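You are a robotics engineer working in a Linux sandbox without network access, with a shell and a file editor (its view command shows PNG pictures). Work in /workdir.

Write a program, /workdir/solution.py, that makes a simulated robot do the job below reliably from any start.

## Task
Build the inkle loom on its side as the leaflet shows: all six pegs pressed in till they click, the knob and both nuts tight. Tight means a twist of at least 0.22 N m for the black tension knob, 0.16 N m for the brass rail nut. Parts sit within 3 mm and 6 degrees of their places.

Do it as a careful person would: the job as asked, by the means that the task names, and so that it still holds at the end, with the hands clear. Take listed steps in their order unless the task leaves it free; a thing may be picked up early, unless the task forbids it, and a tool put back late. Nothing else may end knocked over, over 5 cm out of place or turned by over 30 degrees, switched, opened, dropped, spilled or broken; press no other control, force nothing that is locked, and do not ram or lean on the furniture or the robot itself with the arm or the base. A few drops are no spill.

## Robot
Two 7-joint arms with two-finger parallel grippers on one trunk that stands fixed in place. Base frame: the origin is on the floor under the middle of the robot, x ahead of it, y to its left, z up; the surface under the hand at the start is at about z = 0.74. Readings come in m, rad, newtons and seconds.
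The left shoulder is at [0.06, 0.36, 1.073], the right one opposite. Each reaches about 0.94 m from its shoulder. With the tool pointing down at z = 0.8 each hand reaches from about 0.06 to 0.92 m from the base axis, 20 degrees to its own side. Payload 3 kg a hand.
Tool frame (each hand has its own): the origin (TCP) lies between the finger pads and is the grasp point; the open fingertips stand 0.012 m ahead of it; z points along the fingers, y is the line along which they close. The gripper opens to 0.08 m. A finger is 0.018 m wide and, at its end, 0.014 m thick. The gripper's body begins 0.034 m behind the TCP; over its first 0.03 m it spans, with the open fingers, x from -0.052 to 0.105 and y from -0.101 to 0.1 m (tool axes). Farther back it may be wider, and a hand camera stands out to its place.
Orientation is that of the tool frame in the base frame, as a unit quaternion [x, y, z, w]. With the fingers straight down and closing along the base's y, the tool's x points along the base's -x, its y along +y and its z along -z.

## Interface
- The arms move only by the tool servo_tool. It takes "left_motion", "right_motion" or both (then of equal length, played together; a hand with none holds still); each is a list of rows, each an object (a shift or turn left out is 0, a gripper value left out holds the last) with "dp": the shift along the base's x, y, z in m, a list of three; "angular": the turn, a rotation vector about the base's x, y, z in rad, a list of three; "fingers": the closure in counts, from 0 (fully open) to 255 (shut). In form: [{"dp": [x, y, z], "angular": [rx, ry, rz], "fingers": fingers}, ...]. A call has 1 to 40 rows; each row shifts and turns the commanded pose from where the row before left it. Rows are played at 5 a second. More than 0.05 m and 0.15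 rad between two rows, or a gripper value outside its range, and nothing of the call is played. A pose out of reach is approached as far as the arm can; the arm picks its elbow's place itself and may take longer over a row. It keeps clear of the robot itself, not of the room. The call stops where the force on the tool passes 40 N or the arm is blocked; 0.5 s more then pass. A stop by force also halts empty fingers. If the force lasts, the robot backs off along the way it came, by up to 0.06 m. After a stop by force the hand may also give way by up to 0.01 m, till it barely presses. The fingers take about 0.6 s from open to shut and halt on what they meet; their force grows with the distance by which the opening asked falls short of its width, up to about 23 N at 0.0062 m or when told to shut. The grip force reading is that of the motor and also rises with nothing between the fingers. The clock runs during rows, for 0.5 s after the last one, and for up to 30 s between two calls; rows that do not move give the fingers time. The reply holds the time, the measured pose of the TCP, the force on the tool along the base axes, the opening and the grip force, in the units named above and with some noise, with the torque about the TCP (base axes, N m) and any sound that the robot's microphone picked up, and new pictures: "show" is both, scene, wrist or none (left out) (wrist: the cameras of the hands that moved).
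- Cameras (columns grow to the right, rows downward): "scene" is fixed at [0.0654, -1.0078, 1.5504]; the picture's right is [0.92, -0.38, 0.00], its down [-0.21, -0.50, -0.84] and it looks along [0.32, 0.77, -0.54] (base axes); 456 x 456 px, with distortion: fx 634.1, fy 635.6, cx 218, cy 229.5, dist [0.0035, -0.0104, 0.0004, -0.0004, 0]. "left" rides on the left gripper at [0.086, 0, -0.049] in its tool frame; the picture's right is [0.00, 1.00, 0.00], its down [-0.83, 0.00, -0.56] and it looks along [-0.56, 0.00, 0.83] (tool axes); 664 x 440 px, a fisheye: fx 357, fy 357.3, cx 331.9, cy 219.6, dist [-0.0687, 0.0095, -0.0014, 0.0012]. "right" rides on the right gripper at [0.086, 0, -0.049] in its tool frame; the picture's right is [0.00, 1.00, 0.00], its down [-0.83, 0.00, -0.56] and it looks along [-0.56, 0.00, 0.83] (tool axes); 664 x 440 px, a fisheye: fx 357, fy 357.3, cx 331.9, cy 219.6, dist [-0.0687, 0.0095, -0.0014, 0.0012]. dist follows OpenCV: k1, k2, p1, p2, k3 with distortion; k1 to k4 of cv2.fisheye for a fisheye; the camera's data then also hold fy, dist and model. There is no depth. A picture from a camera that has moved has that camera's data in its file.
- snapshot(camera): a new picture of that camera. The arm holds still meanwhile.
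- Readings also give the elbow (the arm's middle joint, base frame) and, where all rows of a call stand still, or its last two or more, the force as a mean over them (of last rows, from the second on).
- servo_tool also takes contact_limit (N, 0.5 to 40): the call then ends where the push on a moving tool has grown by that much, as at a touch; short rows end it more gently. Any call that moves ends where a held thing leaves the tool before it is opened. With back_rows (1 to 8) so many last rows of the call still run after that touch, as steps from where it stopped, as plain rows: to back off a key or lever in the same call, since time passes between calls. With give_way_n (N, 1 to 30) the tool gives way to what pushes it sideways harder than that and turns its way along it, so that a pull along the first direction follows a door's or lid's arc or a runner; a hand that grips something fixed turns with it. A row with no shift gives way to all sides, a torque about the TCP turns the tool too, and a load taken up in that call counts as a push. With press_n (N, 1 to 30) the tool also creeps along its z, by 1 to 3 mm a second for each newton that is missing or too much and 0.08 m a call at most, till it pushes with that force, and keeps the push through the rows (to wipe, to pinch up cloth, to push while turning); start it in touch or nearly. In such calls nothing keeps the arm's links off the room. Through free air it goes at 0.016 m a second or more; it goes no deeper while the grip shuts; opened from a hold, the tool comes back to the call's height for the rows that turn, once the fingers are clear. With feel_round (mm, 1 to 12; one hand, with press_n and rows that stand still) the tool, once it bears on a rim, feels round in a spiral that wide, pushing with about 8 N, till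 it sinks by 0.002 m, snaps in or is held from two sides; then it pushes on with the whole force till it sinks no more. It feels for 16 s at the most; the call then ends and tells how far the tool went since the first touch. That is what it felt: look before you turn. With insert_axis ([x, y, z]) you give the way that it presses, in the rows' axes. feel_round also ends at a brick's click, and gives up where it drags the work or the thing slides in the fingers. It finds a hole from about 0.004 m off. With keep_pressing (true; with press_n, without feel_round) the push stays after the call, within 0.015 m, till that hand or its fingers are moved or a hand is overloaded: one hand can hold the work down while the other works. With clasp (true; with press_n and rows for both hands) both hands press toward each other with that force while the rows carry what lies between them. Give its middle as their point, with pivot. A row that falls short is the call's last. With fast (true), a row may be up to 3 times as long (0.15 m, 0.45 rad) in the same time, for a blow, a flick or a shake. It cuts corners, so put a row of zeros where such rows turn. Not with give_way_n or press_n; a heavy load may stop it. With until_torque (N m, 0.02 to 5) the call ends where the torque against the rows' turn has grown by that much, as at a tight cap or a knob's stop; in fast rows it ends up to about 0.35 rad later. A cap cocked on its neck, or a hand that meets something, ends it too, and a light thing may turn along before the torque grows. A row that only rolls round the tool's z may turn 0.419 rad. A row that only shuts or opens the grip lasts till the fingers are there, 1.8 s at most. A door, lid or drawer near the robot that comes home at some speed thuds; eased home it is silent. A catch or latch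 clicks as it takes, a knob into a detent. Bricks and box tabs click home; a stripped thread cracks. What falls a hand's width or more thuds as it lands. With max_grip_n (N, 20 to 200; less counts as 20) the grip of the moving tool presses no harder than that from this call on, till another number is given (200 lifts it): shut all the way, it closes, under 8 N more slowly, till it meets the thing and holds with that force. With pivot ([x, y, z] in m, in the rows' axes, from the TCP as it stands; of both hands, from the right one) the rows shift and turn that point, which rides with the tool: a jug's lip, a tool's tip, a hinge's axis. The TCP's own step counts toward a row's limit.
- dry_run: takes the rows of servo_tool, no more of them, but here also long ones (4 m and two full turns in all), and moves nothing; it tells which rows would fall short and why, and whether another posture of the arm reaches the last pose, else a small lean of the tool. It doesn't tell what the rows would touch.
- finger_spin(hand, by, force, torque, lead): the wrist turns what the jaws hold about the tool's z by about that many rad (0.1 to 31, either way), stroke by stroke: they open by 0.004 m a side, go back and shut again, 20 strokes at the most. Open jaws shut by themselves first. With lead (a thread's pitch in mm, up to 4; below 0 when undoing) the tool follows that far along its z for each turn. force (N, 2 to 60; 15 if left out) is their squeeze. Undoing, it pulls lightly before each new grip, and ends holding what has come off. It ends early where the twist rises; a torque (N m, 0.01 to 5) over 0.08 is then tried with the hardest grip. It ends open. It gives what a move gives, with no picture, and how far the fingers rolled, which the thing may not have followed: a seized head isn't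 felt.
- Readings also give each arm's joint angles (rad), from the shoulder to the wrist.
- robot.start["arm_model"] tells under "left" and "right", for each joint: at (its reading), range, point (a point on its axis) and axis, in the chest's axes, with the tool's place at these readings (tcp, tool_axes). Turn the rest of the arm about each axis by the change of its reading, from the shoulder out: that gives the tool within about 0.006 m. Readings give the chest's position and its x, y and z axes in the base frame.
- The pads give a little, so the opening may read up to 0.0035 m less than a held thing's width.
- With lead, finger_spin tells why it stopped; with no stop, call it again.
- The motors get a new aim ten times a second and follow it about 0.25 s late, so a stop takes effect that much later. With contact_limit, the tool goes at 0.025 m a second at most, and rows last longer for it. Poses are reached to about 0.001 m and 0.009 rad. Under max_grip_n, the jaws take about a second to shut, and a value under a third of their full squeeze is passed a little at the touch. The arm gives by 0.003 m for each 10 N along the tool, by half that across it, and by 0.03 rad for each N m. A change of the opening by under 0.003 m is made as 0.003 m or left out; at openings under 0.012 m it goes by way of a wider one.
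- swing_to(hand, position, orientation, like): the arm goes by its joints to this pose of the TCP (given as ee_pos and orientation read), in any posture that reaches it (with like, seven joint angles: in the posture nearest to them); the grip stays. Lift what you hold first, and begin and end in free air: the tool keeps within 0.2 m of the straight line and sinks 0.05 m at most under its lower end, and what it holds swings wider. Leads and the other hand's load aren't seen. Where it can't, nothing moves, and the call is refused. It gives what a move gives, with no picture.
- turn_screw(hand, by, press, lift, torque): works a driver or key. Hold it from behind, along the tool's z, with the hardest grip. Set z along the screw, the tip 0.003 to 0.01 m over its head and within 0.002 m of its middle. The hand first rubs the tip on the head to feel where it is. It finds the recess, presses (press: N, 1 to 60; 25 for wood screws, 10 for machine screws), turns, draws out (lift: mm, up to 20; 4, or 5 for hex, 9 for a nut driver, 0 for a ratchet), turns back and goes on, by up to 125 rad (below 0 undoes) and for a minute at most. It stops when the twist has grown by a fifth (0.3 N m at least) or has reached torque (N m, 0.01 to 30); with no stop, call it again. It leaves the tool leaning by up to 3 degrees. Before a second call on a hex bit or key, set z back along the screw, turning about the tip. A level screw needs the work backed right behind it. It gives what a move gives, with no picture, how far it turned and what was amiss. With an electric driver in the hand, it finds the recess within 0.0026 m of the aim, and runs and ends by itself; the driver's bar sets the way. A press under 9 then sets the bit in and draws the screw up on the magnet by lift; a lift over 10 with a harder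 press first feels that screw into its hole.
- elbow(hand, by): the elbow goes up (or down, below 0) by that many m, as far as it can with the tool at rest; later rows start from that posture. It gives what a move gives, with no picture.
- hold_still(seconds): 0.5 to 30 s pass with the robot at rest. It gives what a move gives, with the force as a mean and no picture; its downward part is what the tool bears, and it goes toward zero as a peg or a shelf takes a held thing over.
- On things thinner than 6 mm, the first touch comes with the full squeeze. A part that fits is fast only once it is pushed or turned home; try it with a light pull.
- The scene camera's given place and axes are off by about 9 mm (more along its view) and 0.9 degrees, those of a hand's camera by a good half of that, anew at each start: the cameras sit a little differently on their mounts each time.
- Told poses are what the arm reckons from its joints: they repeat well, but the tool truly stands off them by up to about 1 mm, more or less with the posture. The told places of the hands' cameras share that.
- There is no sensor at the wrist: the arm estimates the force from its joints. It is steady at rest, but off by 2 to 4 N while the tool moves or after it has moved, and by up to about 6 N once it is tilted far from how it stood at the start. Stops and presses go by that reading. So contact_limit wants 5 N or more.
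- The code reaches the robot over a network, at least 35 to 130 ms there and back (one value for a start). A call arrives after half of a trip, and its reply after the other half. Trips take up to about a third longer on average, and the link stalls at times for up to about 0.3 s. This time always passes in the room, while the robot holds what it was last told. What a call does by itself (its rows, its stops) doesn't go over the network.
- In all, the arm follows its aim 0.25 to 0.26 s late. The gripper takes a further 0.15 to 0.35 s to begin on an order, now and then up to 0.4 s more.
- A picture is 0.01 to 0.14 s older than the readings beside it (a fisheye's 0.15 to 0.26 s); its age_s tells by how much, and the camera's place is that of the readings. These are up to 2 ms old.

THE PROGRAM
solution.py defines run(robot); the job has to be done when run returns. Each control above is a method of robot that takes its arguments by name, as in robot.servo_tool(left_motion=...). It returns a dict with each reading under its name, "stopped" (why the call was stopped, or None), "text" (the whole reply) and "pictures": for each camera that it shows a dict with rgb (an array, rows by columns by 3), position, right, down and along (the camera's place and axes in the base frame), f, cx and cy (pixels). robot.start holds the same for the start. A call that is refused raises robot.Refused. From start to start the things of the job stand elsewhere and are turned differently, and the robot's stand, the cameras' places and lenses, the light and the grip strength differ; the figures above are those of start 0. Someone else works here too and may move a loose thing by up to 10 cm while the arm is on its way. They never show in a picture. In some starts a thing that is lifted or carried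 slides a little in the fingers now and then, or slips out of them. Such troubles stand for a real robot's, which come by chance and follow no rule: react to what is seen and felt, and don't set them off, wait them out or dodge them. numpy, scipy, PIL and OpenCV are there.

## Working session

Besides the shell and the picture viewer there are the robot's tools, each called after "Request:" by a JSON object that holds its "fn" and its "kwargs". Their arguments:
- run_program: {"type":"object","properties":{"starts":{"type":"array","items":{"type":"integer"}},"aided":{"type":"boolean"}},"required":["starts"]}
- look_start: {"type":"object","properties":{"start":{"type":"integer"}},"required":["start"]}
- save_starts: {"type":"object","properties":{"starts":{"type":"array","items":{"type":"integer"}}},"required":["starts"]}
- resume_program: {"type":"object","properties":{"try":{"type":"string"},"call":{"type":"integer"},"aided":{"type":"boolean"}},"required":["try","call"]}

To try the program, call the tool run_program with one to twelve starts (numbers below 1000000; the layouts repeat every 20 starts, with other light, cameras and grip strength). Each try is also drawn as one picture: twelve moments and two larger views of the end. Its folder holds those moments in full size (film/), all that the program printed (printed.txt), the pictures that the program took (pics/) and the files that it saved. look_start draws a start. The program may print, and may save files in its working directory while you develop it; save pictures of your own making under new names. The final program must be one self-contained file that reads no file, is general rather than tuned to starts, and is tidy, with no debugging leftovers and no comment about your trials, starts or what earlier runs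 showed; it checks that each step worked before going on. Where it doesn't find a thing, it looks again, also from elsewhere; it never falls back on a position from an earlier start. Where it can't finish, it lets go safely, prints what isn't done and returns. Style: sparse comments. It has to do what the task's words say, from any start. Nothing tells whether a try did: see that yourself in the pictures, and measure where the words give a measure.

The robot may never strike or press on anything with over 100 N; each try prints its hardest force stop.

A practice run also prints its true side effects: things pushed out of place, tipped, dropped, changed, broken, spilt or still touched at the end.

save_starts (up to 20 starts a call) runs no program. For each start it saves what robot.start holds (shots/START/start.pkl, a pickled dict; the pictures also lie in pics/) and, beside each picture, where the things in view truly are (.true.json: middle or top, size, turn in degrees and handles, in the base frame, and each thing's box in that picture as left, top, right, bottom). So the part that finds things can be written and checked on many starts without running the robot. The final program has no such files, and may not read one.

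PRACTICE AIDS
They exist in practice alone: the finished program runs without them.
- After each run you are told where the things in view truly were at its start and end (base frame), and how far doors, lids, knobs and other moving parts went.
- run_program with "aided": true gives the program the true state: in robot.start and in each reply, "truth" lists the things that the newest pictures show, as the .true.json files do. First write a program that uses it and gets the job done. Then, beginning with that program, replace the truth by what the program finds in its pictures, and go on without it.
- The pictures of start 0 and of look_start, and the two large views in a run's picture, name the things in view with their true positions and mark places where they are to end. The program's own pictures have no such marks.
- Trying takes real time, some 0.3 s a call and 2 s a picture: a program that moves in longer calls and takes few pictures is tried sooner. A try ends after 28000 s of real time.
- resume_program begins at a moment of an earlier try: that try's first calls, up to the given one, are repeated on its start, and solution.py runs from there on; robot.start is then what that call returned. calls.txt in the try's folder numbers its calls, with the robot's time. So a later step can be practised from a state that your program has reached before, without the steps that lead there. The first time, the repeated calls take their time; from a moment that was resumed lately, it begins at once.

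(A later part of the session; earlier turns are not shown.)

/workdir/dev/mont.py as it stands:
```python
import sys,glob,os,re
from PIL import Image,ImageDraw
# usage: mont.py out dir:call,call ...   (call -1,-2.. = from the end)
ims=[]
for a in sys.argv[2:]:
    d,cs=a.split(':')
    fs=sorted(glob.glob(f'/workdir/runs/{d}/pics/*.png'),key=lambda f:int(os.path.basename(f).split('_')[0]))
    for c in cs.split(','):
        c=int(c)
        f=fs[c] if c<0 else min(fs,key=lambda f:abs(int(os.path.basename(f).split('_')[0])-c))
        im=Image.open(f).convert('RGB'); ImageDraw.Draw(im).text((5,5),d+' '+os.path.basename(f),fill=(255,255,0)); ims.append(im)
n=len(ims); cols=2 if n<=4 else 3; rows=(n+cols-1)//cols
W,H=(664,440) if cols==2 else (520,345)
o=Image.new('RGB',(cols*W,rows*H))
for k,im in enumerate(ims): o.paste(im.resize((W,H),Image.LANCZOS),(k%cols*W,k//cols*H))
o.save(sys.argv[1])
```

View /workdir/dev/a.png

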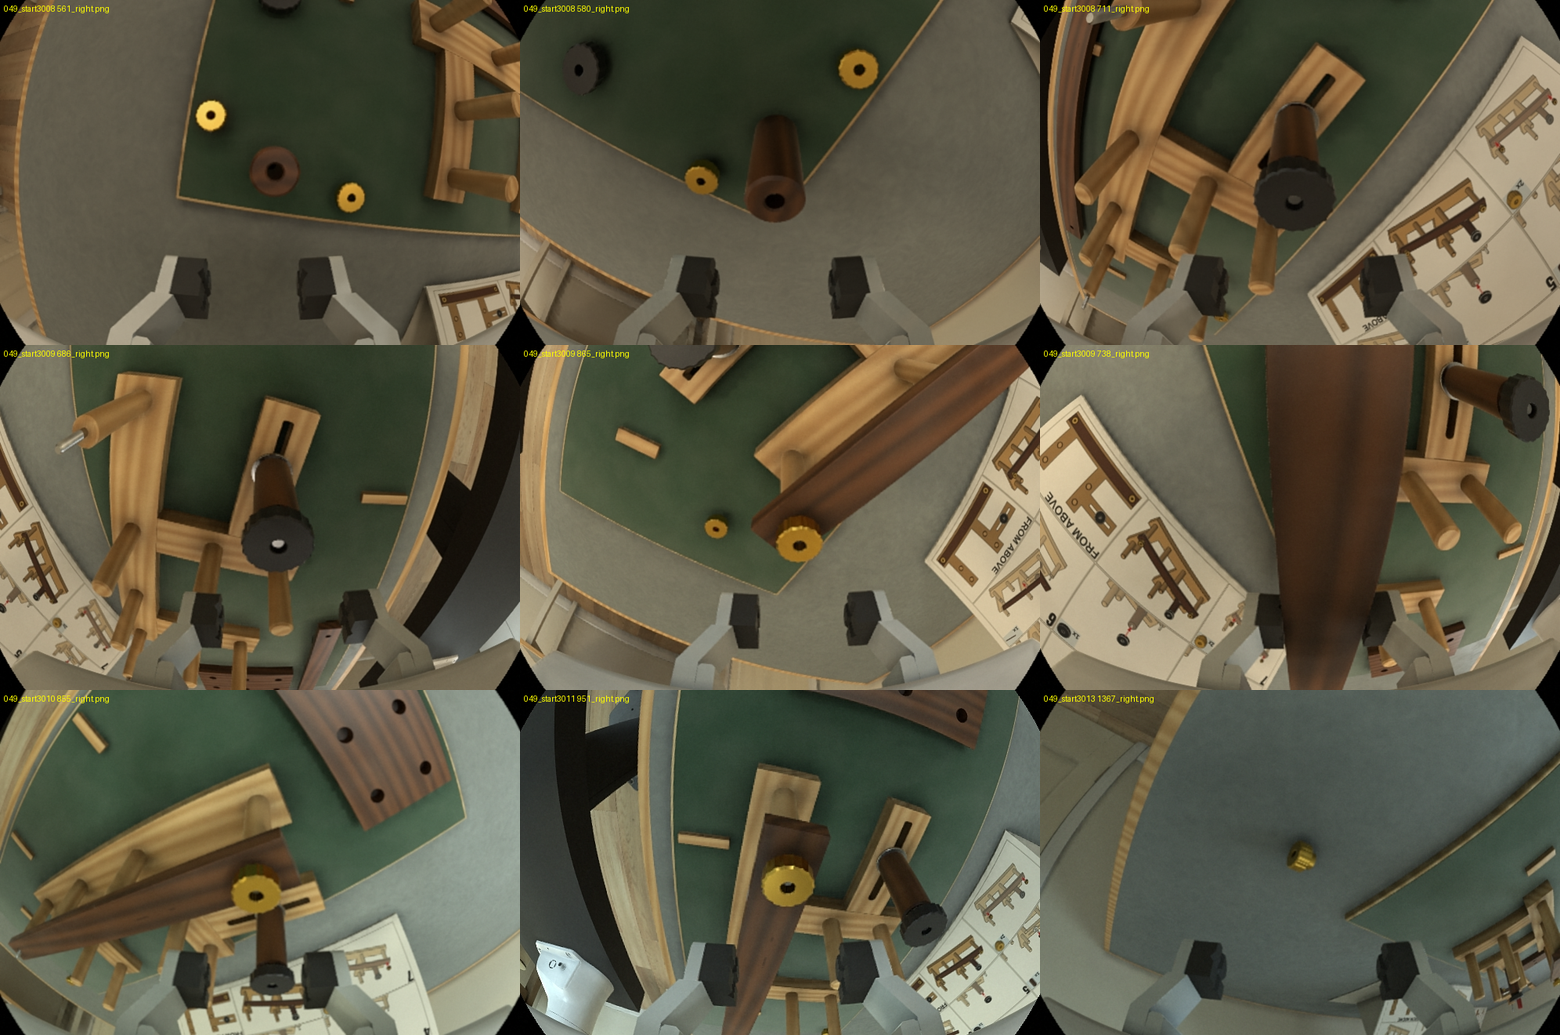

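Request:
{"fn": "run_program", "kwargs": {"starts": [3000,3001,3002,3003,3004,3005,3006,3007,4019,4013,4016,4010], "aided": false}}

```text
start 3000: the program ran to its end; ended at 1792 s after 1171 calls; force stops 0; side effects: none; picture: runs/050_start3000/film.png
truly, at the start (base frame, m): loom frame middle [0.542, 0.001, 0.812], turned 90.0 degrees; steel loom washer middle [0.473, -0.293, 0.758], turned -90.0 degrees; dark tension sleeve middle [0.619, -0.256, 0.785], turned 100.0 degrees; dark side rail middle [0.403, -0.043, 0.763], turned -90.0 degrees; warp peg middle [0.483, 0.282, 0.801], turned -90.0 degrees; warp peg middle [0.483, 0.227, 0.801], turned -90.0 degrees; warp peg middle [0.543, 0.282, 0.801], turned -90.0 degrees; warp peg middle [0.543, 0.227, 0.801], turned -90.0 degrees; warp peg middle [0.603, 0.282, 0.801], turned -90.0 degrees; warp peg middle [0.603, 0.227, 0.801], turned -90.0 degrees; black tension knob middle [0.48, -0.378, 0.758], turned -90.0 degrees; brass rail nut middle [0.549, -0.395, 0.758], turned -108.0 degrees; brass rail nut middle [0.657, -0.328, 0.758], turned -97.0 degrees; warp peg holder middle [0.543, 0.254, 0.759], turned -90.0 degrees; loom leaflet middle [0.863, 0.049, 0.873], turned -86.0 degrees; green project board middle [0.533, -0.043, 0.748], turned -90.0 degrees
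truly, at the end (base frame, m): loom frame middle [0.541, -0.007, 0.812], turned 86.0 degrees; steel loom washer middle [0.492, -0.129, 0.77], turned -95.0 degrees; dark tension sleeve middle [0.492, -0.129, 0.807], turned 96.0 degrees; dark side rail middle [0.612, -0.01, 0.855], turned -94.0 degrees; warp peg middle [0.528, -0.041, 0.803], turned -94.0 degrees; warp peg middle [0.61, -0.046, 0.803], turned -94.0 degrees; warp peg middle [0.539, 0.124, 0.803], turned -109.0 degrees; warp peg middle [0.616, 0.054, 0.803], turned -94.0 degrees; warp peg middle [0.476, 0.128, 0.803], turned -54.0 degrees; warp peg middle [0.465, -0.037, 0.803], turned -123.0 degrees; black tension knob middle [0.491, -0.129, 0.85], turned -152.0 degrees; brass rail nut middle [0.602, -0.171, 0.869], turned -106.0 degrees; brass rail nut middle [0.623, 0.148, 0.869], turned -130.0 degrees; swift arm middle [0.63, 0.692, 0.748], turned -90.0 degrees
Trying again, as the left arm finds no way there.
Trying again, as the left arm finds no way there.
Trying again, as the knob is not where it was.
Trying again, as the rail slipped out of the fingers.
Trying again, as the nut slipped out of the fingers.
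Trying again, as the nut slipped out of the fingers.
The loom is built.

start 3001: the program ran to its end; ended at 1583 s after 930 calls; force stops 0; side effects: none; picture: runs/050_start3001/film.png
truly, at the start (base frame, m): loom frame middle [0.595, 0.075, 0.812], turned -90.0 degrees; steel loom washer middle [0.5, -0.175, 0.758], turned -90.0 degrees; dark tension sleeve middle [0.479, -0.28, 0.785], turned -62.0 degrees; dark side rail middle [0.429, 0.074, 0.763], turned -90.0 degrees; warp peg middle [0.509, 0.4, 0.801], turned -90.0 degrees; warp peg middle [0.509, 0.345, 0.801], turned -90.0 degrees; warp peg middle [0.569, 0.4, 0.801], turned -90.0 degrees; warp peg middle [0.569, 0.345, 0.801], turned -90.0 degrees; warp peg middle [0.629, 0.4, 0.801], turned -90.0 degrees; warp peg middle [0.629, 0.345, 0.801], turned -90.0 degrees; black tension knob middle [0.638, -0.161, 0.758], turned 97.0 degrees; brass rail nut middle [0.662, -0.227, 0.758], turned 104.0 degrees; brass rail nut middle [0.627, -0.294, 0.758], turned -168.0 degrees; warp peg holder middle [0.569, 0.372, 0.759], turned -90.0 degrees; green project board middle [0.559, 0.075, 0.748], turned -90.0 degrees
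truly, at the end (base frame, m): loom frame middle [0.583, 0.086, 0.812], turned -94.0 degrees; steel loom washer middle [0.634, 0.207, 0.77], turned -94.0 degrees; dark tension sleeve middle [0.635, 0.207, 0.807], turned -21.0 degrees; dark side rail middle [0.512, 0.092, 0.855], turned -95.0 degrees; warp peg middle [0.659, 0.115, 0.803], turned -94.0 degrees; warp peg middle [0.647, -0.05, 0.803], turned -94.0 degrees; warp peg middle [0.507, 0.026, 0.803], turned -80.0 degrees; warp peg middle [0.584, -0.045, 0.803], turned -95.0 degrees; warp peg middle [0.515, 0.126, 0.803], turned -94.0 degrees; warp peg middle [0.596, 0.12, 0.803], turned -95.0 degrees; black tension knob middle [0.634, 0.207, 0.85], turned 64.0 degrees; brass rail nut middle [0.524, 0.25, 0.869], turned 78.0 degrees; brass rail nut middle [0.5, -0.069, 0.869], turned 165.0 degrees; warp peg holder middle [0.569, 0.372, 0.759], turned -90.0 degrees
The loom is built.

start 3002: the program ran to its end; ended at 1569 s after 970 calls; force stops 0; side effects: none; picture: runs/050_start3002/film.png
truly, at the start (base frame, m): loom frame middle [0.492, 0.011, 0.812], turned -78.0 degrees; steel loom washer middle [0.375, -0.223, 0.758], turned -90.0 degrees; dark tension sleeve middle [0.396, -0.336, 0.785], turned -175.0 degrees; dark side rail middle [0.272, 0.159, 0.76], turned 95.0 degrees; warp peg middle [0.385, 0.352, 0.801], turned -90.0 degrees; warp peg middle [0.385, 0.297, 0.801], turned -90.0 degrees; warp peg middle [0.445, 0.352, 0.801], turned -90.0 degrees; warp peg middle [0.445, 0.297, 0.801], turned -90.0 degrees; warp peg middle [0.505, 0.352, 0.801], turned -90.0 degrees; warp peg middle [0.505, 0.297, 0.801], turned -90.0 degrees; black tension knob middle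 [0.558, -0.295, 0.758], turned 124.0 degrees; brass rail nut middle [0.528, -0.37, 0.752], turned 3.0 degrees; brass rail nut middle [0.563, -0.224, 0.758], turned 22.0 degrees; loom leaflet middle [0.752, -0.083, 0.873], turned -91.0 degrees; warp peg holder middle [0.445, 0.324, 0.759], turned -90.0 degrees; green project board middle [0.435, 0.027, 0.748], turned -90.0 degrees
truly, at the end (base frame, m): loom frame middle [0.481, 0.017, 0.812], turned -83.0 degrees; steel loom washer middle [0.508, 0.147, 0.77], turned -95.0 degrees; dark tension sleeve middle [0.509, 0.146, 0.807], turned -136.0 degrees; dark side rail middle [0.41, 0.009, 0.855], turned 96.0 degrees; warp peg middle [0.55, 0.06, 0.803], turned -95.0 degrees; warp peg middle [0.569, -0.104, 0.803], turned -95.0 degrees; warp peg middle [0.488, 0.053, 0.804], turned -95.0 degrees; warp peg middle [0.506, -0.111, 0.803], turned -95.0 degrees; warp peg middle [0.406, 0.044, 0.803], turned -96.0 degrees; warp peg middle [0.417, -0.056, 0.804], turned -95.0 degrees; black tension knob middle [0.508, 0.146, 0.85], turned 94.0 degrees; brass rail nut middle [0.428, -0.15, 0.869], turned -145.0 degrees; swift arm middle [0.53, 0.742, 0.748], turned -90.0 degrees; warp peg holder middle [0.445, 0.325, 0.759], turned -90.0 degrees
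The loom is built.

start 3003: the program ran to its end; ended at 1786 s after 1084 calls; force stops 0; side effects: none; picture: runs/050_start3003/film.png
truly, at the start (base frame, m): loom frame middle [0.468, 0.074, 0.812], turned -88.0 degrees; steel loom washer middle [0.379, -0.178, 0.758], turned -88.0 degrees; dark tension sleeve middle [0.567, -0.288, 0.785], turned -22.0 degrees; dark side rail middle [0.286, 0.138, 0.762], turned -99.0 degrees; warp peg middle [0.373, 0.397, 0.801], turned -88.0 degrees; warp peg middle [0.374, 0.342, 0.801], turned -88.0 degrees; warp peg middle [0.433, 0.398, 0.801], turned -88.0 degrees; warp peg middle [0.434, 0.343, 0.801], turned -88.0 degrees; warp peg middle [0.493, 0.4, 0.801], turned -88.0 degrees; warp peg middle [0.494, 0.345, 0.801], turned -88.0 degrees; black tension knob middle [0.501, -0.197, 0.758], turned -3.0 degrees; brass rail nut middle [0.385, -0.336, 0.748], turned 14.0 degrees; brass rail nut middle [0.397, -0.225, 0.758], turned -45.0 degrees; warp peg holder middle [0.434, 0.371, 0.759], turned -88.0 degrees; green project board middle [0.432, 0.073, 0.748], turned -88.0 degrees
truly, at the end (base frame, m): loom frame middle [0.461, 0.077, 0.812], turned -93.0 degrees; steel loom washer middle [0.509, 0.2, 0.77], turned -93.0 degrees; dark tension sleeve middle [0.51, 0.199, 0.807], turned -25.0 degrees; dark side rail middle [0.39, 0.081, 0.855], turned -93.0 degrees; warp peg middle [0.537, 0.108, 0.803], turned -92.0 degrees; warp peg middle [0.529, -0.056, 0.803], turned -92.0 degrees; warp peg middle [0.474, 0.111, 0.803], turned -93.0 degrees; warp peg middle [0.466, -0.053, 0.803], turned -93.0 degrees; black tension knob middle [0.51, 0.2, 0.85], turned -33.0 degrees;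 brass rail nut middle [0.383, -0.079, 0.869], turned -104.0 degrees; brass rail nut middle [0.398, 0.24, 0.869], turned -26.0 degrees; swift arm middle [0.53, 0.792, 0.748], turned -90.0 degrees; warp peg holder middle [0.434, 0.371, 0.759], turned -88.0 degrees; swift knob middle [0.64, 0.717, 0.757], turned -90.0 degrees; brass collar middle [0.64, 0.787, 0.746], turned -90.0 degrees
Trying again, as the nut is not where it was.
The loom is built.

start 3004: the program ran to its end; ended at 1572 s after 986 calls; force stops 0; side effects: none; picture: runs/050_start3004/film.png
truly, at the start (base frame, m): loom frame middle [0.571, 0.127, 0.812], turned -90.0 degrees; steel loom washer middle [0.475, -0.123, 0.758], turned -90.0 degrees; dark tension sleeve middle [0.482, -0.287, 0.754], turned 179.0 degrees; dark side rail middle [0.385, -0.001, 0.762], turned 80.0 degrees; warp peg middle [0.485, 0.452, 0.801], turned -90.0 degrees; warp peg middle [0.485, 0.397, 0.801], turned -90.0 degrees; warp peg middle [0.545, 0.452, 0.801], turned -90.0 degrees; warp peg middle [0.545, 0.397, 0.801], turned -90.0 degrees; warp peg middle [0.605, 0.452, 0.801], turned -90.0 degrees; warp peg middle [0.605, 0.397, 0.801], turned -90.0 degrees; black tension knob middle [0.654, -0.212, 0.758], turned 119.0 degrees; brass rail nut middle [0.676, -0.147, 0.758], turned 100.0 degrees; brass rail nut middle [0.541, -0.157, 0.758], turned 88.0 degrees; warp peg holder middle [0.545, 0.424, 0.759], turned -90.0 degrees; green project board middle [0.535, 0.127, 0.748], turned -90.0 degrees
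truly, at the end (base frame, m): loom frame middle [0.563, 0.131, 0.812], turned -92.0 degrees; steel loom washer middle [0.611, 0.255, 0.77], turned -93.0 degrees; dark tension sleeve middle [0.61, 0.254, 0.807], turned 1.0 degrees; dark side rail middle [0.493, 0.134, 0.855], turned 88.0 degrees; warp peg middle [0.639, 0.163, 0.803], turned -93.0 degrees; warp peg middle [0.632, -0.002, 0.803], turned -92.0 degrees; warp peg middle [0.49, 0.069, 0.803], turned -93.0 degrees; warp peg middle [0.569, 0.001, 0.803], turned -92.0 degrees; warp peg middle [0.494, 0.169, 0.803], turned -92.0 degrees; warp peg middle [0.576, 0.166, 0.803], turned -93.0 degrees; black tension knob middle [0.611, 0.254, 0.85], turned 136.0 degrees; brass rail nut middle [0.486, -0.026, 0.869], turned 77.0 degrees; brass rail nut middle [0.499, 0.294, 0.869], turned 95.0 degrees; warp peg holder middle [0.545, 0.425, 0.759], turned -90.0 degrees; swift arm middle [0.63, 0.842, 0.748], turned -90.0 degrees
The loom is built.

start 3005: the program ran to its end; ended at 1739 s after 1086 calls; force stops 1, the hardest at 40 N; side effects: none; picture: runs/050_start3005/film.png
truly, at the start (base frame, m): loom frame middle [0.471, -0.073, 0.812], turned -90.0 degrees; steel loom washer middle [0.375, -0.323, 0.758], turned -90.0 degrees; dark tension sleeve middle [0.502, -0.341, 0.785], turned -38.0 degrees; dark side rail middle [0.329, -0.022, 0.763], turned 85.0 degrees; warp peg middle [0.385, 0.252, 0.801], turned -90.0 degrees; warp peg middle [0.385, 0.197, 0.801], turned -90.0 degrees; warp peg middle [0.445, 0.252, 0.801], turned -90.0 degrees; warp peg middle [0.445, 0.197, 0.801], turned -90.0 degrees; warp peg middle [0.505, 0.252, 0.801], turned -90.0 degrees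; warp peg middle [0.505, 0.197, 0.801], turned -90.0 degrees; black tension knob middle [0.408, -0.456, 0.75], turned -32.0 degrees; brass rail nut middle [0.366, -0.381, 0.758], turned 111.0 degrees; brass rail nut middle [0.541, -0.283, 0.758], turned 12.0 degrees; warp peg holder middle [0.445, 0.225, 0.759], turned -90.0 degrees; green project board middle [0.435, -0.073, 0.748], turned -90.0 degrees; loom leaflet middle [0.781, -0.051, 0.873], turned -101.0 degrees
truly, at the end (base frame, m): loom frame middle [0.458, -0.072, 0.812], turned -96.0 degrees; steel loom washer middle [0.512, 0.048, 0.77], turned -96.0 degrees; dark tension sleeve middle [0.513, 0.048, 0.807], turned -44.0 degrees; dark side rail middle [0.388, -0.064, 0.855], turned 84.0 degrees; warp peg middle [0.535, -0.045, 0.803], turned -96.0 degrees; warp peg middle [0.518, -0.209, 0.803], turned -81.0 degrees; warp peg middle [0.473, -0.038, 0.803], turned -96.0 degrees; warp peg middle [0.456, -0.203, 0.803], turned -96.0 degrees; warp peg middle [0.391, -0.03, 0.803], turned -95.0 degrees; warp peg middle [0.381, -0.129, 0.802], turned -96.0 degrees; black tension knob middle [0.513, 0.048, 0.85], turned -23.0 degrees; brass rail nut middle [0.404, 0.094, 0.869], turned 84.0 degrees; brass rail nut middle [0.371, -0.224, 0.869], turned -14.0 degrees; swift arm middle [0.53, 0.642, 0.748], turned -90.0 degrees
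The loom is built.

start 3006: the program ran to its end; ended at 1641 s after 1052 calls; force stops 0; side effects: none; picture: runs/050_start3006/film.png
truly, at the start (base frame, m): loom frame middle [0.468, 0.061, 0.812], turned 91.0 degrees; steel loom washer middle [0.375, -0.173, 0.758], turned -90.0 degrees; dark tension sleeve middle [0.579, -0.223, 0.785], turned 172.0 degrees; dark side rail middle [0.26, 0.058, 0.752], turned -89.0 degrees; warp peg middle [0.385, 0.402, 0.801], turned -90.0 degrees; warp peg middle [0.385, 0.347, 0.801], turned -90.0 degrees; warp peg middle [0.445, 0.402, 0.801], turned -90.0 degrees; warp peg middle [0.445, 0.347, 0.801], turned -90.0 degrees; warp peg middle [0.505, 0.402, 0.801], turned -90.0 degrees; warp peg middle [0.505, 0.347, 0.801], turned -90.0 degrees; black tension knob middle [0.359, -0.237, 0.758], turned 178.0 degrees; brass rail nut middle [0.424, -0.157, 0.758], turned 46.0 degrees; brass rail nut middle [0.355, -0.307, 0.748], turned -63.0 degrees; loom leaflet middle [0.777, 0.036, 0.873], turned -94.0 degrees; warp peg holder middle [0.445, 0.374, 0.759], turned -90.0 degrees; green project board middle [0.435, 0.077, 0.748], turned -90.0 degrees
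truly, at the end (base frame, m): loom frame middle [0.467, 0.067, 0.812], turned 87.0 degrees; steel loom washer middle [0.419, -0.056, 0.77], turned -92.0 degrees; dark tension sleeve middle [0.418, -0.055, 0.807], turned 168.0 degrees; dark side rail middle [0.538, 0.064, 0.855], turned -93.0 degrees; warp peg middle [0.454, 0.033, 0.803], turned -93.0 degrees; warp peg middle [0.536, 0.029, 0.803], turned -93.0 degrees; warp peg middle [0.462, 0.198, 0.803], turned -94.0 degrees; warp peg middle [0.541, 0.129, 0.803], turned -94.0 degrees; warp peg middle [0.399, 0.201, 0.803], turned -94.0 degrees; warp peg middle [0.391, 0.036, 0.803], turned -138.0 degrees; black tension knob middle [0.419, -0.055, 0.85], turned 150.0 degrees; brass rail nut middle [0.53, -0.096, 0.869], turned 27.0 degrees; brass rail nut middle [0.545, 0.224, 0.869], turned -80.0 degrees; warp peg holder middle [0.446, 0.374, 0.759], turned -90.0 degrees
Trying again, as the peg slipped out of the fingers.
The loom is built.

start 3007: the program ran to its end; ended at 1538 s after 946 calls; force stops 0; side effects: none; picture: runs/050_start3007/film.png
truly, at the start (base frame, m): loom frame middle [0.462, 0.067, 0.812], turned -91.0 degrees; steel loom washer middle [0.362, -0.181, 0.758], turned -91.0 degrees; dark tension sleeve middle [0.558, -0.207, 0.785], turned 148.0 degrees; dark side rail middle [0.296, 0.07, 0.763], turned -91.0 degrees; warp peg middle [0.382, 0.394, 0.801], turned -91.0 degrees; warp peg middle [0.381, 0.339, 0.801], turned -91.0 degrees; warp peg middle [0.442, 0.393, 0.801], turned -91.0 degrees; warp peg middle [0.441, 0.338, 0.801], turned -91.0 degrees; warp peg middle [0.502, 0.392, 0.801], turned -91.0 degrees; warp peg middle [0.501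, 0.337, 0.801], turned -91.0 degrees; black tension knob middle [0.486, -0.183, 0.758], turned -71.0 degrees; brass rail nut middle [0.569, -0.151, 0.758], turned -87.0 degrees; brass rail nut middle [0.418, -0.318, 0.748], turned 56.0 degrees; warp peg holder middle [0.441, 0.365, 0.759], turned -91.0 degrees; green project board middle [0.426, 0.068, 0.748], turned -91.0 degrees; loom leaflet middle [0.738, 0.002, 0.873], turned -97.0 degrees
truly, at the end (base frame, m): loom frame middle [0.447, 0.087, 0.812], turned -95.0 degrees; dark tension sleeve middle [0.499, 0.207, 0.807], turned 144.0 degrees; dark side rail middle [0.377, 0.095, 0.855], turned -95.0 degrees; warp peg middle [0.524, 0.115, 0.803], turned -95.0 degrees; warp peg middle [0.508, -0.049, 0.803], turned -94.0 degrees; warp peg middle [0.37, 0.029, 0.803], turned -80.0 degrees; warp peg middle [0.446, -0.043, 0.803], turned -95.0 degrees; warp peg middle [0.379, 0.129, 0.803], turned -110.0 degrees; warp peg middle [0.461, 0.121, 0.804], turned -96.0 degrees; black tension knob middle [0.5, 0.208, 0.85], turned -56.0 degrees; brass rail nut middle [0.391, 0.253, 0.869], turned -115.0 degrees; brass rail nut middle [0.361, -0.065, 0.869], turned 30.0 degrees; swift arm middle [0.53, 0.792, 0.748], turned -90.0 degrees; warp peg holder middle [0.441, 0.365, 0.759], turned -91.0 degrees; swift knob middle [0.64, 0.717, 0.757], turned -90.0 degrees; brass collar middle [0.64, 0.787, 0.746], turned -90.0 degrees
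The loom is built.

start 4019: the program ran to its end; ended at 2435 s after 1554 calls; force stops 0; side effects: none; picture: runs/050_start4019/film.png
truly, at the start (base frame, m): loom frame middle [0.521, -0.023, 0.812], turned -90.0 degrees; steel loom washer middle [0.425, -0.273, 0.758], turned -90.0 degrees; dark tension sleeve middle [0.487, -0.285, 0.785], turned -76.0 degrees; dark side rail middle [0.361, -0.047, 0.763], turned 81.0 degrees; warp peg middle [0.435, 0.302, 0.801], turned -90.0 degrees; warp peg middle [0.435, 0.247, 0.801], turned -90.0 degrees; warp peg middle [0.495, 0.302, 0.801], turned -90.0 degrees; warp peg middle [0.495, 0.247, 0.801], turned -90.0 degrees; warp peg middle [0.555, 0.302, 0.801], turned -90.0 degrees; warp peg middle [0.555, 0.247, 0.801], turned -90.0 degrees; black tension knob middle [0.596, -0.417, 0.748], turned -179.0 degrees; brass rail nut middle [0.416, -0.426, 0.748], turned -146.0 degrees; brass rail nut middle [0.576, -0.356, 0.758], turned -154.0 degrees; warp peg holder middle [0.495, 0.274, 0.759], turned -90.0 degrees; green project board middle [0.485, -0.023, 0.748], turned -90.0 degrees; loom leaflet middle [0.806, -0.146, 0.873], turned -82.0 degrees
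truly, at the end (base frame, m): loom frame middle [0.507, -0.025, 0.812], turned -95.0 degrees; steel loom washer middle [0.561, 0.096, 0.77], turned -95.0 degrees; dark tension sleeve middle [0.561, 0.096, 0.807], turned -78.0 degrees; dark side rail middle [0.437, -0.018, 0.855], turned 85.0 degrees; warp peg middle [0.584, 0.004, 0.803], turned -125.0 degrees; warp peg middle [0.57, -0.161, 0.803], turned -80.0 degrees; warp peg middle [0.521, 0.009, 0.803], turned -70.0 degrees; black tension knob middle [0.56, 0.096, 0.85], turned 150.0 degrees; brass rail nut middle [0.451, 0.141, 0.869], turned 179.0 degrees; swift arm middle [0.58, 0.692, 0.748], turned -90.0 degrees; swift knob middle [0.69, 0.617, 0.757], turned -90.0 degrees; brass collar middle [0.69, 0.687, 0.746], turned -90.0 degrees; white glide washer middle [0.69, 0.767, 0.755], turned -90.0 degrees
Trying again, as the peg slipped out of the fingers.
Trying again, as the fingers missed the peg.
The loom is built.

start 4013: the program ran to its end; ended at 1626 s after 1054 calls; force stops 0; side effects: none; picture: runs/050_start4013/film.png
truly, at the start (base frame, m): loom frame middle [0.571, -0.023, 0.812], turned -90.0 degrees; steel loom washer middle [0.475, -0.273, 0.758], turned -90.0 degrees; dark tension sleeve middle [0.661, -0.294, 0.785], turned 80.0 degrees; dark side rail middle [0.405, -0.023, 0.763], turned -90.0 degrees; warp peg middle [0.485, 0.302, 0.801], turned -90.0 degrees; warp peg middle [0.485, 0.247, 0.801], turned -90.0 degrees; warp peg middle [0.545, 0.302, 0.801], turned -90.0 degrees; warp peg middle [0.545, 0.247, 0.801], turned -90.0 degrees; warp peg middle [0.605, 0.302, 0.801], turned -90.0 degrees; warp peg middle [0.605, 0.247, 0.801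], turned -90.0 degrees; black tension knob middle [0.519, -0.406, 0.753], turned 28.0 degrees; brass rail nut middle [0.643, -0.417, 0.752], turned -174.0 degrees; brass rail nut middle [0.531, -0.345, 0.758], turned -132.0 degrees; warp peg holder middle [0.545, 0.275, 0.759], turned -90.0 degrees; green project board middle [0.535, -0.023, 0.748], turned -90.0 degrees
truly, at the end (base frame, m): loom frame middle [0.571, -0.029, 0.812], turned -93.0 degrees; steel loom washer middle [0.619, 0.095, 0.77], turned -91.0 degrees; dark tension sleeve middle [0.619, 0.094, 0.807], turned 77.0 degrees; dark side rail middle [0.5, -0.025, 0.855], turned -93.0 degrees; warp peg middle [0.646, 0.003, 0.803], turned -92.0 degrees; warp peg middle [0.638, -0.162, 0.803], turned -78.0 degrees; warp peg middle [0.583, 0.006, 0.803], turned -92.0 degrees; warp peg middle [0.575, -0.159, 0.803], turned -93.0 degrees; warp peg middle [0.501, 0.01, 0.803], turned -93.0 degrees; warp peg middle [0.496, -0.09, 0.803], turned -108.0 degrees; black tension knob middle [0.619, 0.094, 0.85], turned 125.0 degrees; brass rail nut middle [0.492, -0.185, 0.869], turned -77.0 degrees; brass rail nut middle [0.508, 0.135, 0.869], turned -153.0 degrees; swift arm middle [0.63, 0.692, 0.748], turned -90.0 degrees
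The loom is built.

start 4016: the program ran to its end; ended at 1505 s after 964 calls; force stops 0; side effects: none; picture: runs/050_start4016/film.png
truly, at the start (base frame, m): loom frame middle [0.656, -0.002, 0.812], turned 81.0 degrees; steel loom washer middle [0.525, -0.273, 0.758], turned -90.0 degrees; dark tension sleeve middle [0.585, -0.338, 0.785], turned 107.0 degrees; dark side rail middle [0.468, 0.26, 0.758], turned 94.0 degrees; warp peg middle [0.535, 0.302, 0.801], turned -90.0 degrees; warp peg middle [0.535, 0.247, 0.801], turned -90.0 degrees; warp peg middle [0.595, 0.302, 0.801], turned -90.0 degrees; warp peg middle [0.595, 0.247, 0.801], turned -90.0 degrees; warp peg middle [0.655, 0.302, 0.801], turned -90.0 degrees; warp peg middle [0.655, 0.247, 0.801], turned -90.0 degrees; black tension knob middle [0.516, -0.372, 0.758], turned -70.0 degrees; brass rail nut middle [0.638, -0.365, 0.758], turned -56.0 degrees; brass rail nut middle [0.663, -0.416, 0.748], turned -116.0 degrees; green project board middle [0.585, -0.023, 0.748], turned -90.0 degrees; warp peg holder middle [0.595, 0.275, 0.759], turned -90.0 degrees; loom leaflet middle [0.909, 0.023, 0.873], turned -87.0 degrees
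truly, at the end (base frame, m): loom frame middle [0.657, -0.009, 0.812], turned 77.0 degrees; steel loom washer middle [0.588, -0.121, 0.77], turned -96.0 degrees; dark tension sleeve middle [0.587, -0.121, 0.807], turned 103.0 degrees; dark side rail middle [0.726, -0.026, 0.855], turned 77.0 degrees; warp peg middle [0.639, -0.041, 0.803], turned -94.0 degrees; warp peg middle [0.719, -0.059, 0.803], turned -79.0 degrees; warp peg middle [0.577, -0.026, 0.803], turned -94.0 degrees; warp peg middle [0.742, 0.038, 0.803], turned -94.0 degrees; warp peg middle [0.616, 0.135, 0.803], turned -93.0 degrees; warp peg middle [0.677, 0.12, 0.802], turned -94.0 degrees; black tension knob middle [0.588, -0.121, 0.85], turned -97.0 degrees; brass rail nut middle [0.689, -0.181, 0.869], turned -88.0 degrees; brass rail nut middle [0.764, 0.13, 0.869], turned 120.0 degrees; swift arm middle [0.68, 0.692, 0.748], turned -90.0 degrees
The loom is built.

start 4010: the program ran to its end; ended at 1481 s after 905 calls; force stops 0; side effects: none; picture: runs/050_start4010/film.png
truly, at the start (base frame, m): loom frame middle [0.532, -0.023, 0.812], turned -102.0 degrees; steel loom washer middle [0.408, -0.278, 0.758], turned -91.0 degrees; dark tension sleeve middle [0.615, -0.334, 0.785], turned 96.0 degrees; dark side rail middle [0.342, -0.027, 0.763], turned -91.0 degrees; warp peg middle [0.427, 0.297, 0.801], turned -91.0 degrees; warp peg middle [0.426, 0.242, 0.801], turned -91.0 degrees; warp peg middle [0.487, 0.296, 0.801], turned -91.0 degrees; warp peg middle [0.486, 0.241, 0.801], turned -91.0 degrees; warp peg middle [0.547, 0.295, 0.801], turned -91.0 degrees; warp peg middle [0.546, 0.24, 0.801], turned -91.0 degrees; black tension knob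 middle [0.553, -0.264, 0.758], turned 63.0 degrees; brass rail nut middle [0.493, -0.361, 0.758], turned 6.0 degrees; brass rail nut middle [0.557, -0.398, 0.758], turned -14.0 degrees; warp peg holder middle [0.487, 0.268, 0.759], turned -91.0 degrees; green project board middle [0.472, -0.029, 0.748], turned -91.0 degrees; loom leaflet middle [0.816, -0.006, 0.873], turned -92.0 degrees
truly, at the end (base frame, m): loom frame middle [0.517, -0.023, 0.812], turned -107.0 degrees; steel loom washer middle [0.593, 0.085, 0.77], turned -97.0 degrees; dark tension sleeve middle [0.593, 0.085, 0.807], turned 91.0 degrees; dark side rail middle [0.449, -0.003, 0.855], turned -107.0 degrees; warp peg middle [0.598, -0.011, 0.803], turned -95.0 degrees; warp peg middle [0.55, -0.169, 0.803], turned -96.0 degrees; warp peg middle [0.49, -0.151, 0.804], turned -95.0 degrees; warp peg middle [0.538, 0.007, 0.803], turned -96.0 degrees; black tension knob middle [0.594, 0.084, 0.85], turned 27.0 degrees; brass rail nut middle [0.496, 0.151, 0.869], turned -25.0 degrees
The loom is built.
```

```bash
cd /workdir; grep -n -i -E "stop|force" runs/050_start3005/calls.txt | head -20; head -5 runs/050_start3005/calls.txt | cut -c1-300; for s in 3002 3003 3007 4019 4010; do echo $s; ls runs/050_start$s/pics/*.png | xargs -n1 basename | sort -n | tail -62 | sed 's/.png//' | tr '\n' ' '; echo; done
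```

```text
1 0.1 s dry_run
2 2.7 s servo_tool
3 3.5 s servo_tool
4 3.6 s dry_run
5 5.6 s servo_tool
3002
576_right 583_right 591_right 608_right 622_right 632_right 642_right 647_right 656_right 659_right 662_right 666_right 680_left 685_left 694_right 701_right 720_right 730_right 736_right 741_right 747_right 753_right 761_right 768_right 781_right 793_right 801_right 811_right 815_right 825_right 828_right 831_right 834_right 837_right 840_right 843_right 846_right 850_right 855_right 861_right 867_right 875_right 882_right 907_right 914_right 920_right 927_right 934_right 955_right 970_right 977_right 987_right 996_right 1006_right 1009_right 1012_right 1015_right 1018_right 1021_right 1024_right 1027_right 1031_right 
3003
693_right 700_right 719_right 731_right 737_right 742_right 748_right 754_right 762_right 769_right 778_left 788_right 794_right 801_right 807_right 813_right 819_right 829_left 837_left 855_left 867_left 876_left 884_left 894_left 904_left 907_left 910_left 913_left 916_left 919_left 922_left 925_left 929_left 937_right 943_right 949_right 957_right 964_right 992_right 998_right 1004_right 1012_right 1019_right 1047_right 1053_right 1059_right 1070_left 1077_left 1087_left 1101_left 1105_left 1115_left 1119_left 1123_left 1126_left 1129_left 1132_left 1135_left 1138_left 1141_left 1144_left 1148_left 
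3007
585_right 595_right 604_right 610_right 616_right 622_right 630_right 637_right 652_right 667_right 675_right 680_right 685_right 695_right 698_right 701_right 705_right 714_left 719_left 728_right 735_right 746_right 757_right 763_right 768_right 774_right 780_right 787_right 794_right 811_right 824_right 831_right 840_right 850_right 860_right 863_right 866_right 869_right 872_right 875_right 878_right 881_right 885_right 895_right 902_right 908_right 918_left 925_left 941_left 949_left 953_left 963_left 972_left 982_left 985_left 988_left 991_left 994_left 997_left 1000_left 1003_left 1007_left 
4019
1173_right 1179_right 1189_right 1192_right 1195_right 1198_right 1202_right 1208_right 1213_right 1222_left 1234_left 1257_left 1267_left 1273_left 1281_right 1287_right 1293_right 1300_right 1307_right 1325_right 1338_right 1343_right 1347_right 1353_right 1357_right 1360_right 1363_right 1366_right 1369_right 1372_right 1375_right 1378_right 1383_right 1388_right 1394_right 1400_right 1407_right 1414_right 1445_right 1451_right 1457_right 1465_right 1472_right 1506_right 1512_right 1518_right 1525_right 1532_right 1555_right 1568_right 1578_right 1586_right 1595_right 1599_right 1602_right 1605_right 1608_right 1611_right 1614_right 1617_right 1620_right 1624_right 
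4010
582_right 588_right 594_right 602_right 609_right 629_right 643_right 653_right 658_right 663_right 673_right 676_right 679_right 682_right 685_right 688_right 693_right 699_right 704_right 713_left 720_left 730_left 735_left 741_left 750_right 756_right 762_right 769_right 777_right 788_right 795_right 801_right 808_right 818_right 826_right 829_right 832_right 835_right 838_right 841_right 844_right 847_right 851_right 856_right 862_right 869_right 876_right 883_right 901_right 909_right 914_right 921_right 930_right 940_right 943_right 946_right 949_right 952_right 955_right 958_right 961_right 965_right 
```

View /workdir/runs/050_start3005/film.png

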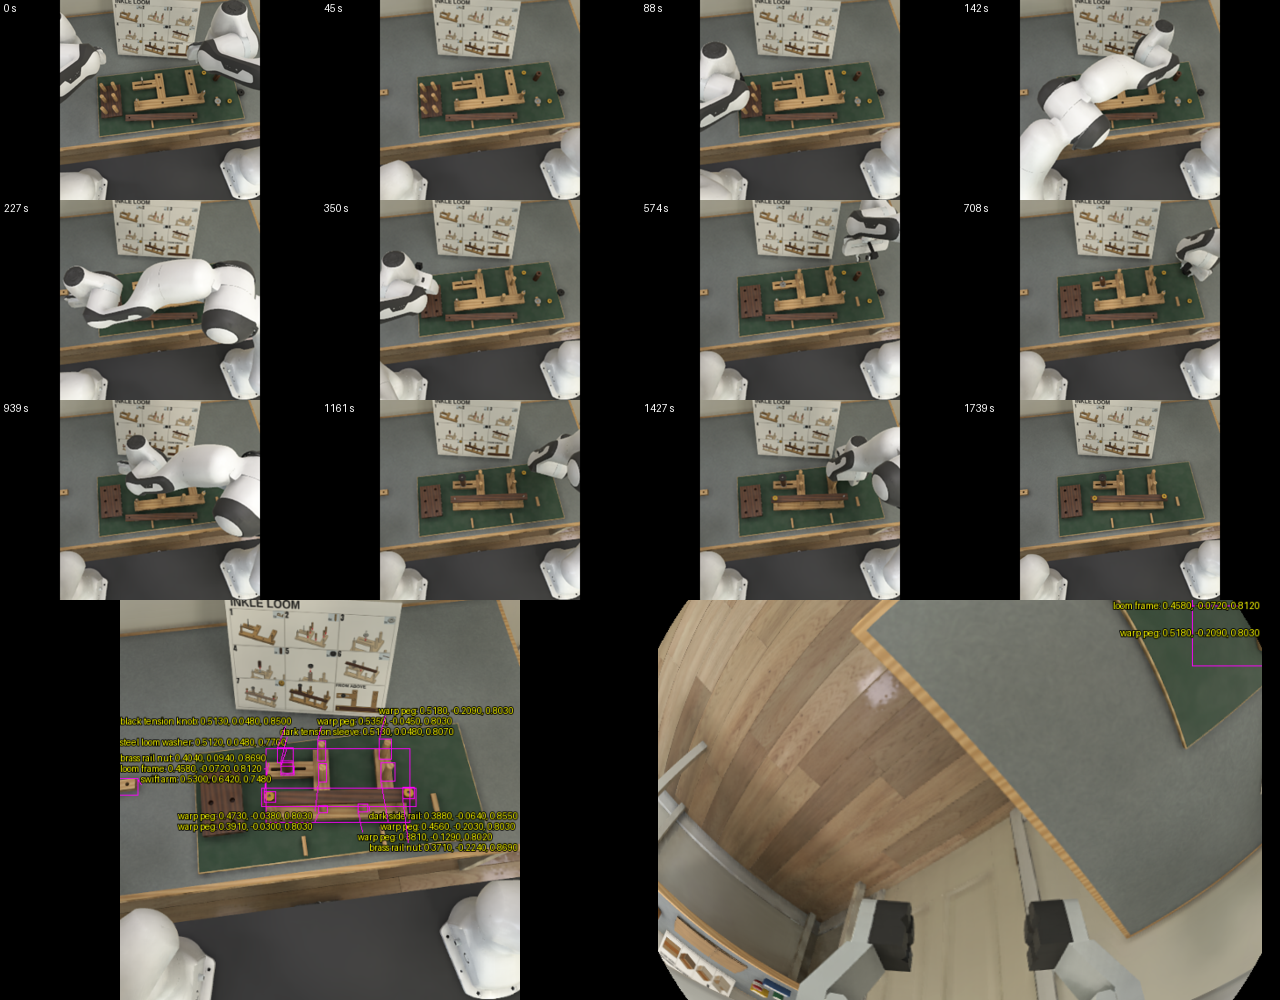

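```bash
cd /workdir; awk '{print $4}' runs/050_start3005/calls.txt | sort | uniq -c; awk 'NF>4' runs/050_start3005/calls.txt | head; ls runs/050_start3005/pics | head -8; cat runs/050_start3005/pics/$(ls runs/050_start3005/pics | grep json | sed -n 10p) | head -c 900; echo; grep -n "stopped" solution.py; python dev/mont.py dev/a.png 050_start3002:850,1031 050_start3003:929,1148 050_start3007:705 050_start4019:1383,1624 050_start4010:851,965
```

```text
    102 dry_run
     12 finger_spin
    131 hold_still
    710 servo_tool
    131 snapshot
000_left.json
000_left.png
000_right.json
000_right.png
000_scene.json
000_scene.png
009_right.json
009_right.png
{"position": [0.5241, -0.1937, 0.9883], "right": [-0.8667, -0.4989, -0.0003], "down": [-0.4366, 0.7583, 0.4841], "along": [-0.2412, 0.4196, -0.8751], "f": 357.0, "cx": 331.9, "cy": 219.6, "fy": 357.3, "dist": [-0.0687, 0.0095, -0.0014, 0.0012], "model": "fisheye", "age_s": 0.184}
776:        if self.load and (self.opening < 0.008 or "left the tool" in (reply["stopped"] or "")):
785:            if reply["stopped"] and not may_stop:
787:                raise Trouble(f"the {self.side} hand was stopped on its way")
788:            if reply["stopped"]:
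834:            stopped = self.shift(-left * up, step, may_stop=True, contact_limit=5)["stopped"]
836:            if not stopped:
856:        if self.play(row, may_stop=True)["stopped"]:
1729:            stopped = arm.call("finger_spin", hand=arm.side, by=4 * np.pi, lead=lead, torque=torque,
1730:                               force=25 if gap < 0.5 else 15)["stopped"]
1735:            if stopped and gap < 1.5:
```

View /workdir/dev/a.png

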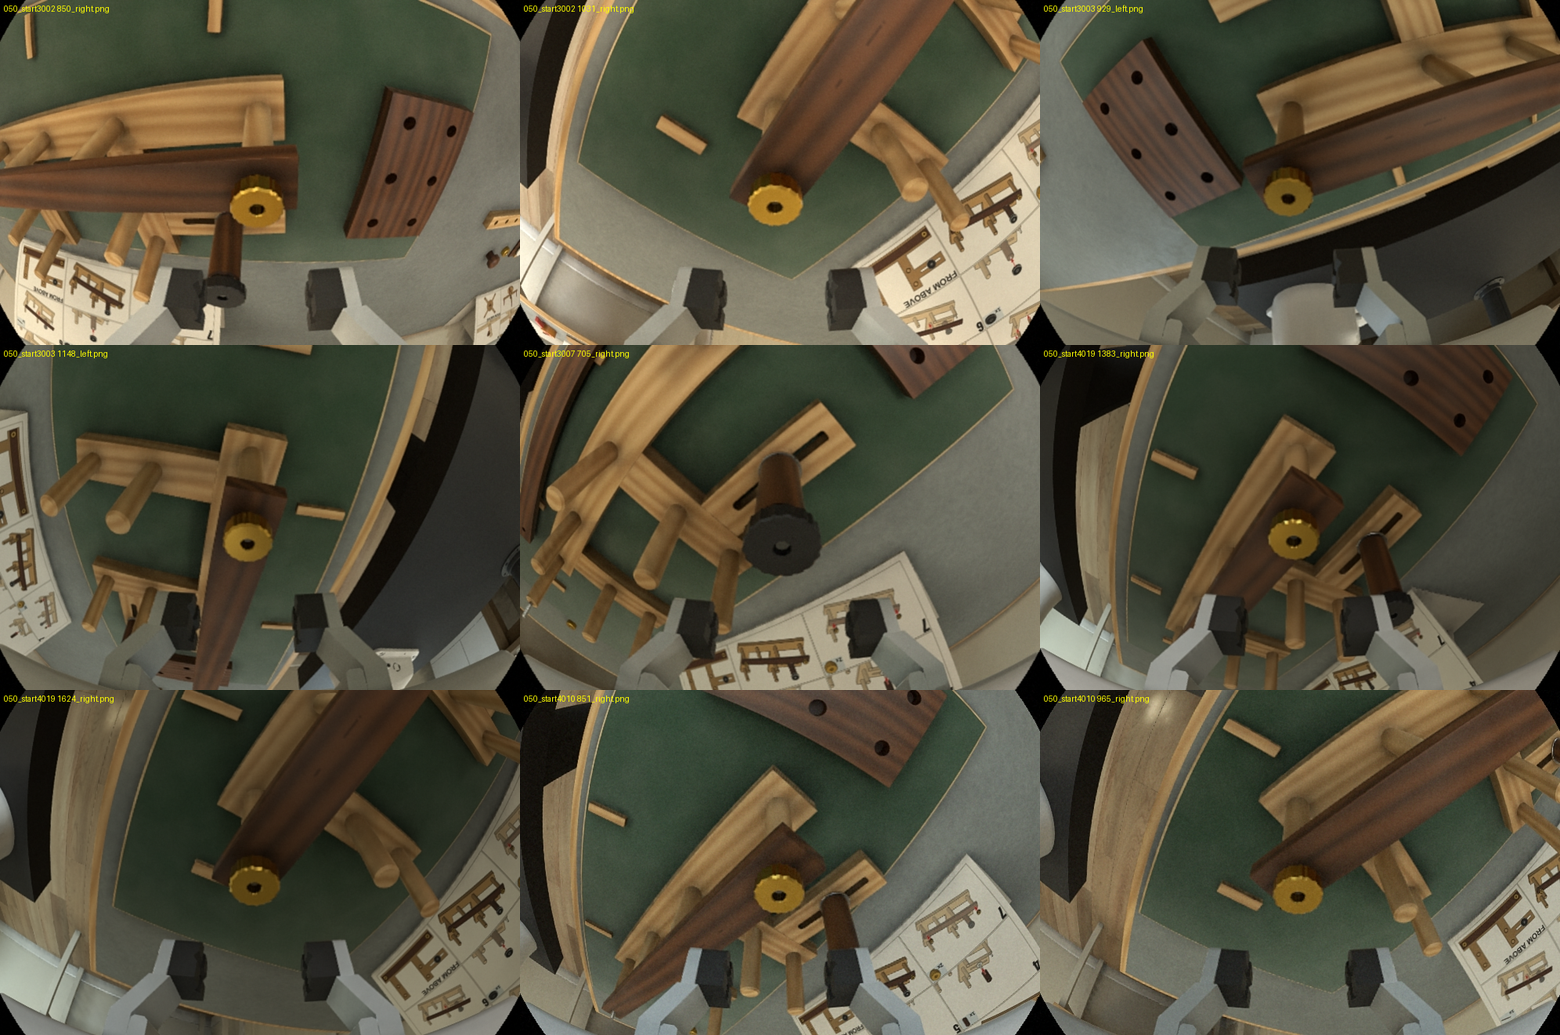

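```bash
cd /workdir; grep -n "may_stop\|press_n\|contact_limit" solution.py; sed -n 765,870p solution.py
```

```text
782:    def play(self, rows, may_stop=False, **options):
785:            if reply["stopped"] and not may_stop:
816:        self.move(goal, 0.005, contact_limit=10)
834:            stopped = self.shift(-left * up, step, may_stop=True, contact_limit=5)["stopped"]
856:        if self.play(row, may_stop=True)["stopped"]:
1537:        self.left.call("servo_tool", contact_limit=25, **rows)
    def gripping(self):
        return self.shut and self.opening > 0.005

    @property
    def push(self):
        return self.read("wrist_force")[2]

    def call(self, control, **arguments):
        reply = getattr(self.robot, control)(**arguments)
        self.readings.update(reply)
        self.clicks += "snap" in reply["text"]
        if self.load and (self.opening < 0.008 or "left the tool" in (reply["stopped"] or "")):
            part, self.load = self.load, None
            part.put(pose([*part.position[:2], BOARD_Z]))
            raise Trouble(f"the {part.shape.name} slipped out of the fingers")
        return reply

    def play(self, rows, may_stop=False, **options):
        for first in range(0, len(rows), 40):
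            reply = self.call("servo_tool", **{self.side + "_motion": rows[first:first + 40]}, **options)
            if reply["stopped"] and not may_stop:
                self.snags.append(self.aim)
                raise Trouble(f"the {self.side} hand was stopped on its way")
            if reply["stopped"]:
                break
        return reply

    def snagged(self, T):
        """Whether it has failed more than once to get to much the same pose."""
        return sum(length((T - snag)[:2, 3]) < 0.04 and length(rotvec(T[:3, :3] @ snag[:3, :3].T)) < 0.2
                   for snag in self.snags) > 1

    def line(self, goal, step=0.035):
        """Poses along the straight way to the goal."""
        shift, turn = goal[:3, 3] - self.T[:3, 3], rotvec(goal[:3, :3] @ self.T[:3, :3].T)
        count = int(max(length(shift) / step, length(turn) / 0.13)) + 1
        shares = np.arange(1, count + 1) / count
        return [pose(self.T[:3, 3] + share * shift, rot(share * turn) @ self.T[:3, :3]) for share in shares]

    def rows(self, poses):
        return [{"dp": (b[:3, 3] - a[:3, 3]).tolist(), "angular": rotvec(b[:3, :3] @ a[:3, :3].T).tolist()}
                for a, b in zip([self.T] + poses, poses)]

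    def move(self, goal, step=0.035, **options):
        return self.play(self.rows(self.line(goal, step)), **options)

    def shift(self, by, step=0.035, **options):
        return self.move(shifted(self.T, by), step, **options)

    def creep(self, goal):
        """Moves slowly, and gives up at a touch."""
        self.move(goal, 0.005, contact_limit=10)

    def settle(self, goal, tip=np.zeros(3), slew=0.012):
        """Trims the pose until this point of the tool is where the goal has it."""
        for _ in range(6):
            miss = apply(goal, tip) - apply(self.T, tip)
            turn = rotvec(goal[:3, :3] @ self.T[:3, :3].T)
            if length(turn) > 0.012:
                self.move(goal)
            elif length(miss[:2]) > 0.3 * MM or abs(miss[2]) > 0.8 * MM or abs(turn[2]) > slew:
                self.play([{"dp": (0.8 * miss).tolist(), "angular": [0, 0, 0.8 * turn[2]]}])
            else:
                return

    def lower(self, distance, step=0.002, up=Z):
        """Goes down until it has gone that far or bears on something; tells whether it does."""
        goal, left = self.T[:3, 3] @ up - distance, distance
        while True:
            stopped = self.shift(-left * up, step, may_stop=True, contact_limit=5)["stopped"]
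            before, left = left, self.T[:3, 3] @ up - goal
            if not stopped:
                return left > 2 * MM
            if before - left < MM:
                return True

    def press(self, force):
        """Pushes down in steps until something clicks or the force is reached; tells how far it sank under load."""
        idle, clicks, start, loaded = self.push, self.clicks, self.T[:3, 3], []
        for _ in range(int(force / 2) + 6):
            self.shift([*0.5 * (start - self.T[:3, 3])[:2], -2 * MM])
            if self.push - idle > 5:
                loaded.append(self.T[2, 3])
            if self.clicks > clicks or self.push - idle > force:
                break
        self.shift(Z * max(0, self.push - idle) / 2000)
        return max(loaded, default=start[2]) - self.T[2, 3]

    def open(self, width):
        self.shut = width == 0
        row = [{"fingers": int(np.clip(255 * (1 - width / 0.08), 0, 255))}]
        if self.play(row, may_stop=True)["stopped"]:
            self.shift(Z * MM)
            self.play(row)

    def rest(self, seconds=0.5):
        return self.call("hold_still", seconds=seconds)

    def swing(self, goal, joints):
        """Goes to the goal by its joints, by way of such stages as it can take, none lower than the goal."""
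        postures = np.linspace(self.read("joint angles"), joints, 5)[1:]
        for T, like in zip([*self.chain.forward(postures[:-1])[0], goal], postures):
            try:
                self.call("swing_to", hand=self.side, position=raised(T, goal[2, 3])[:3, 3].tolist(),
                          orientation=Rotation.from_matrix(T[:3, :3]).as_quat().tolist(), like=like.tolist())
            except self.robot.Refused:
```

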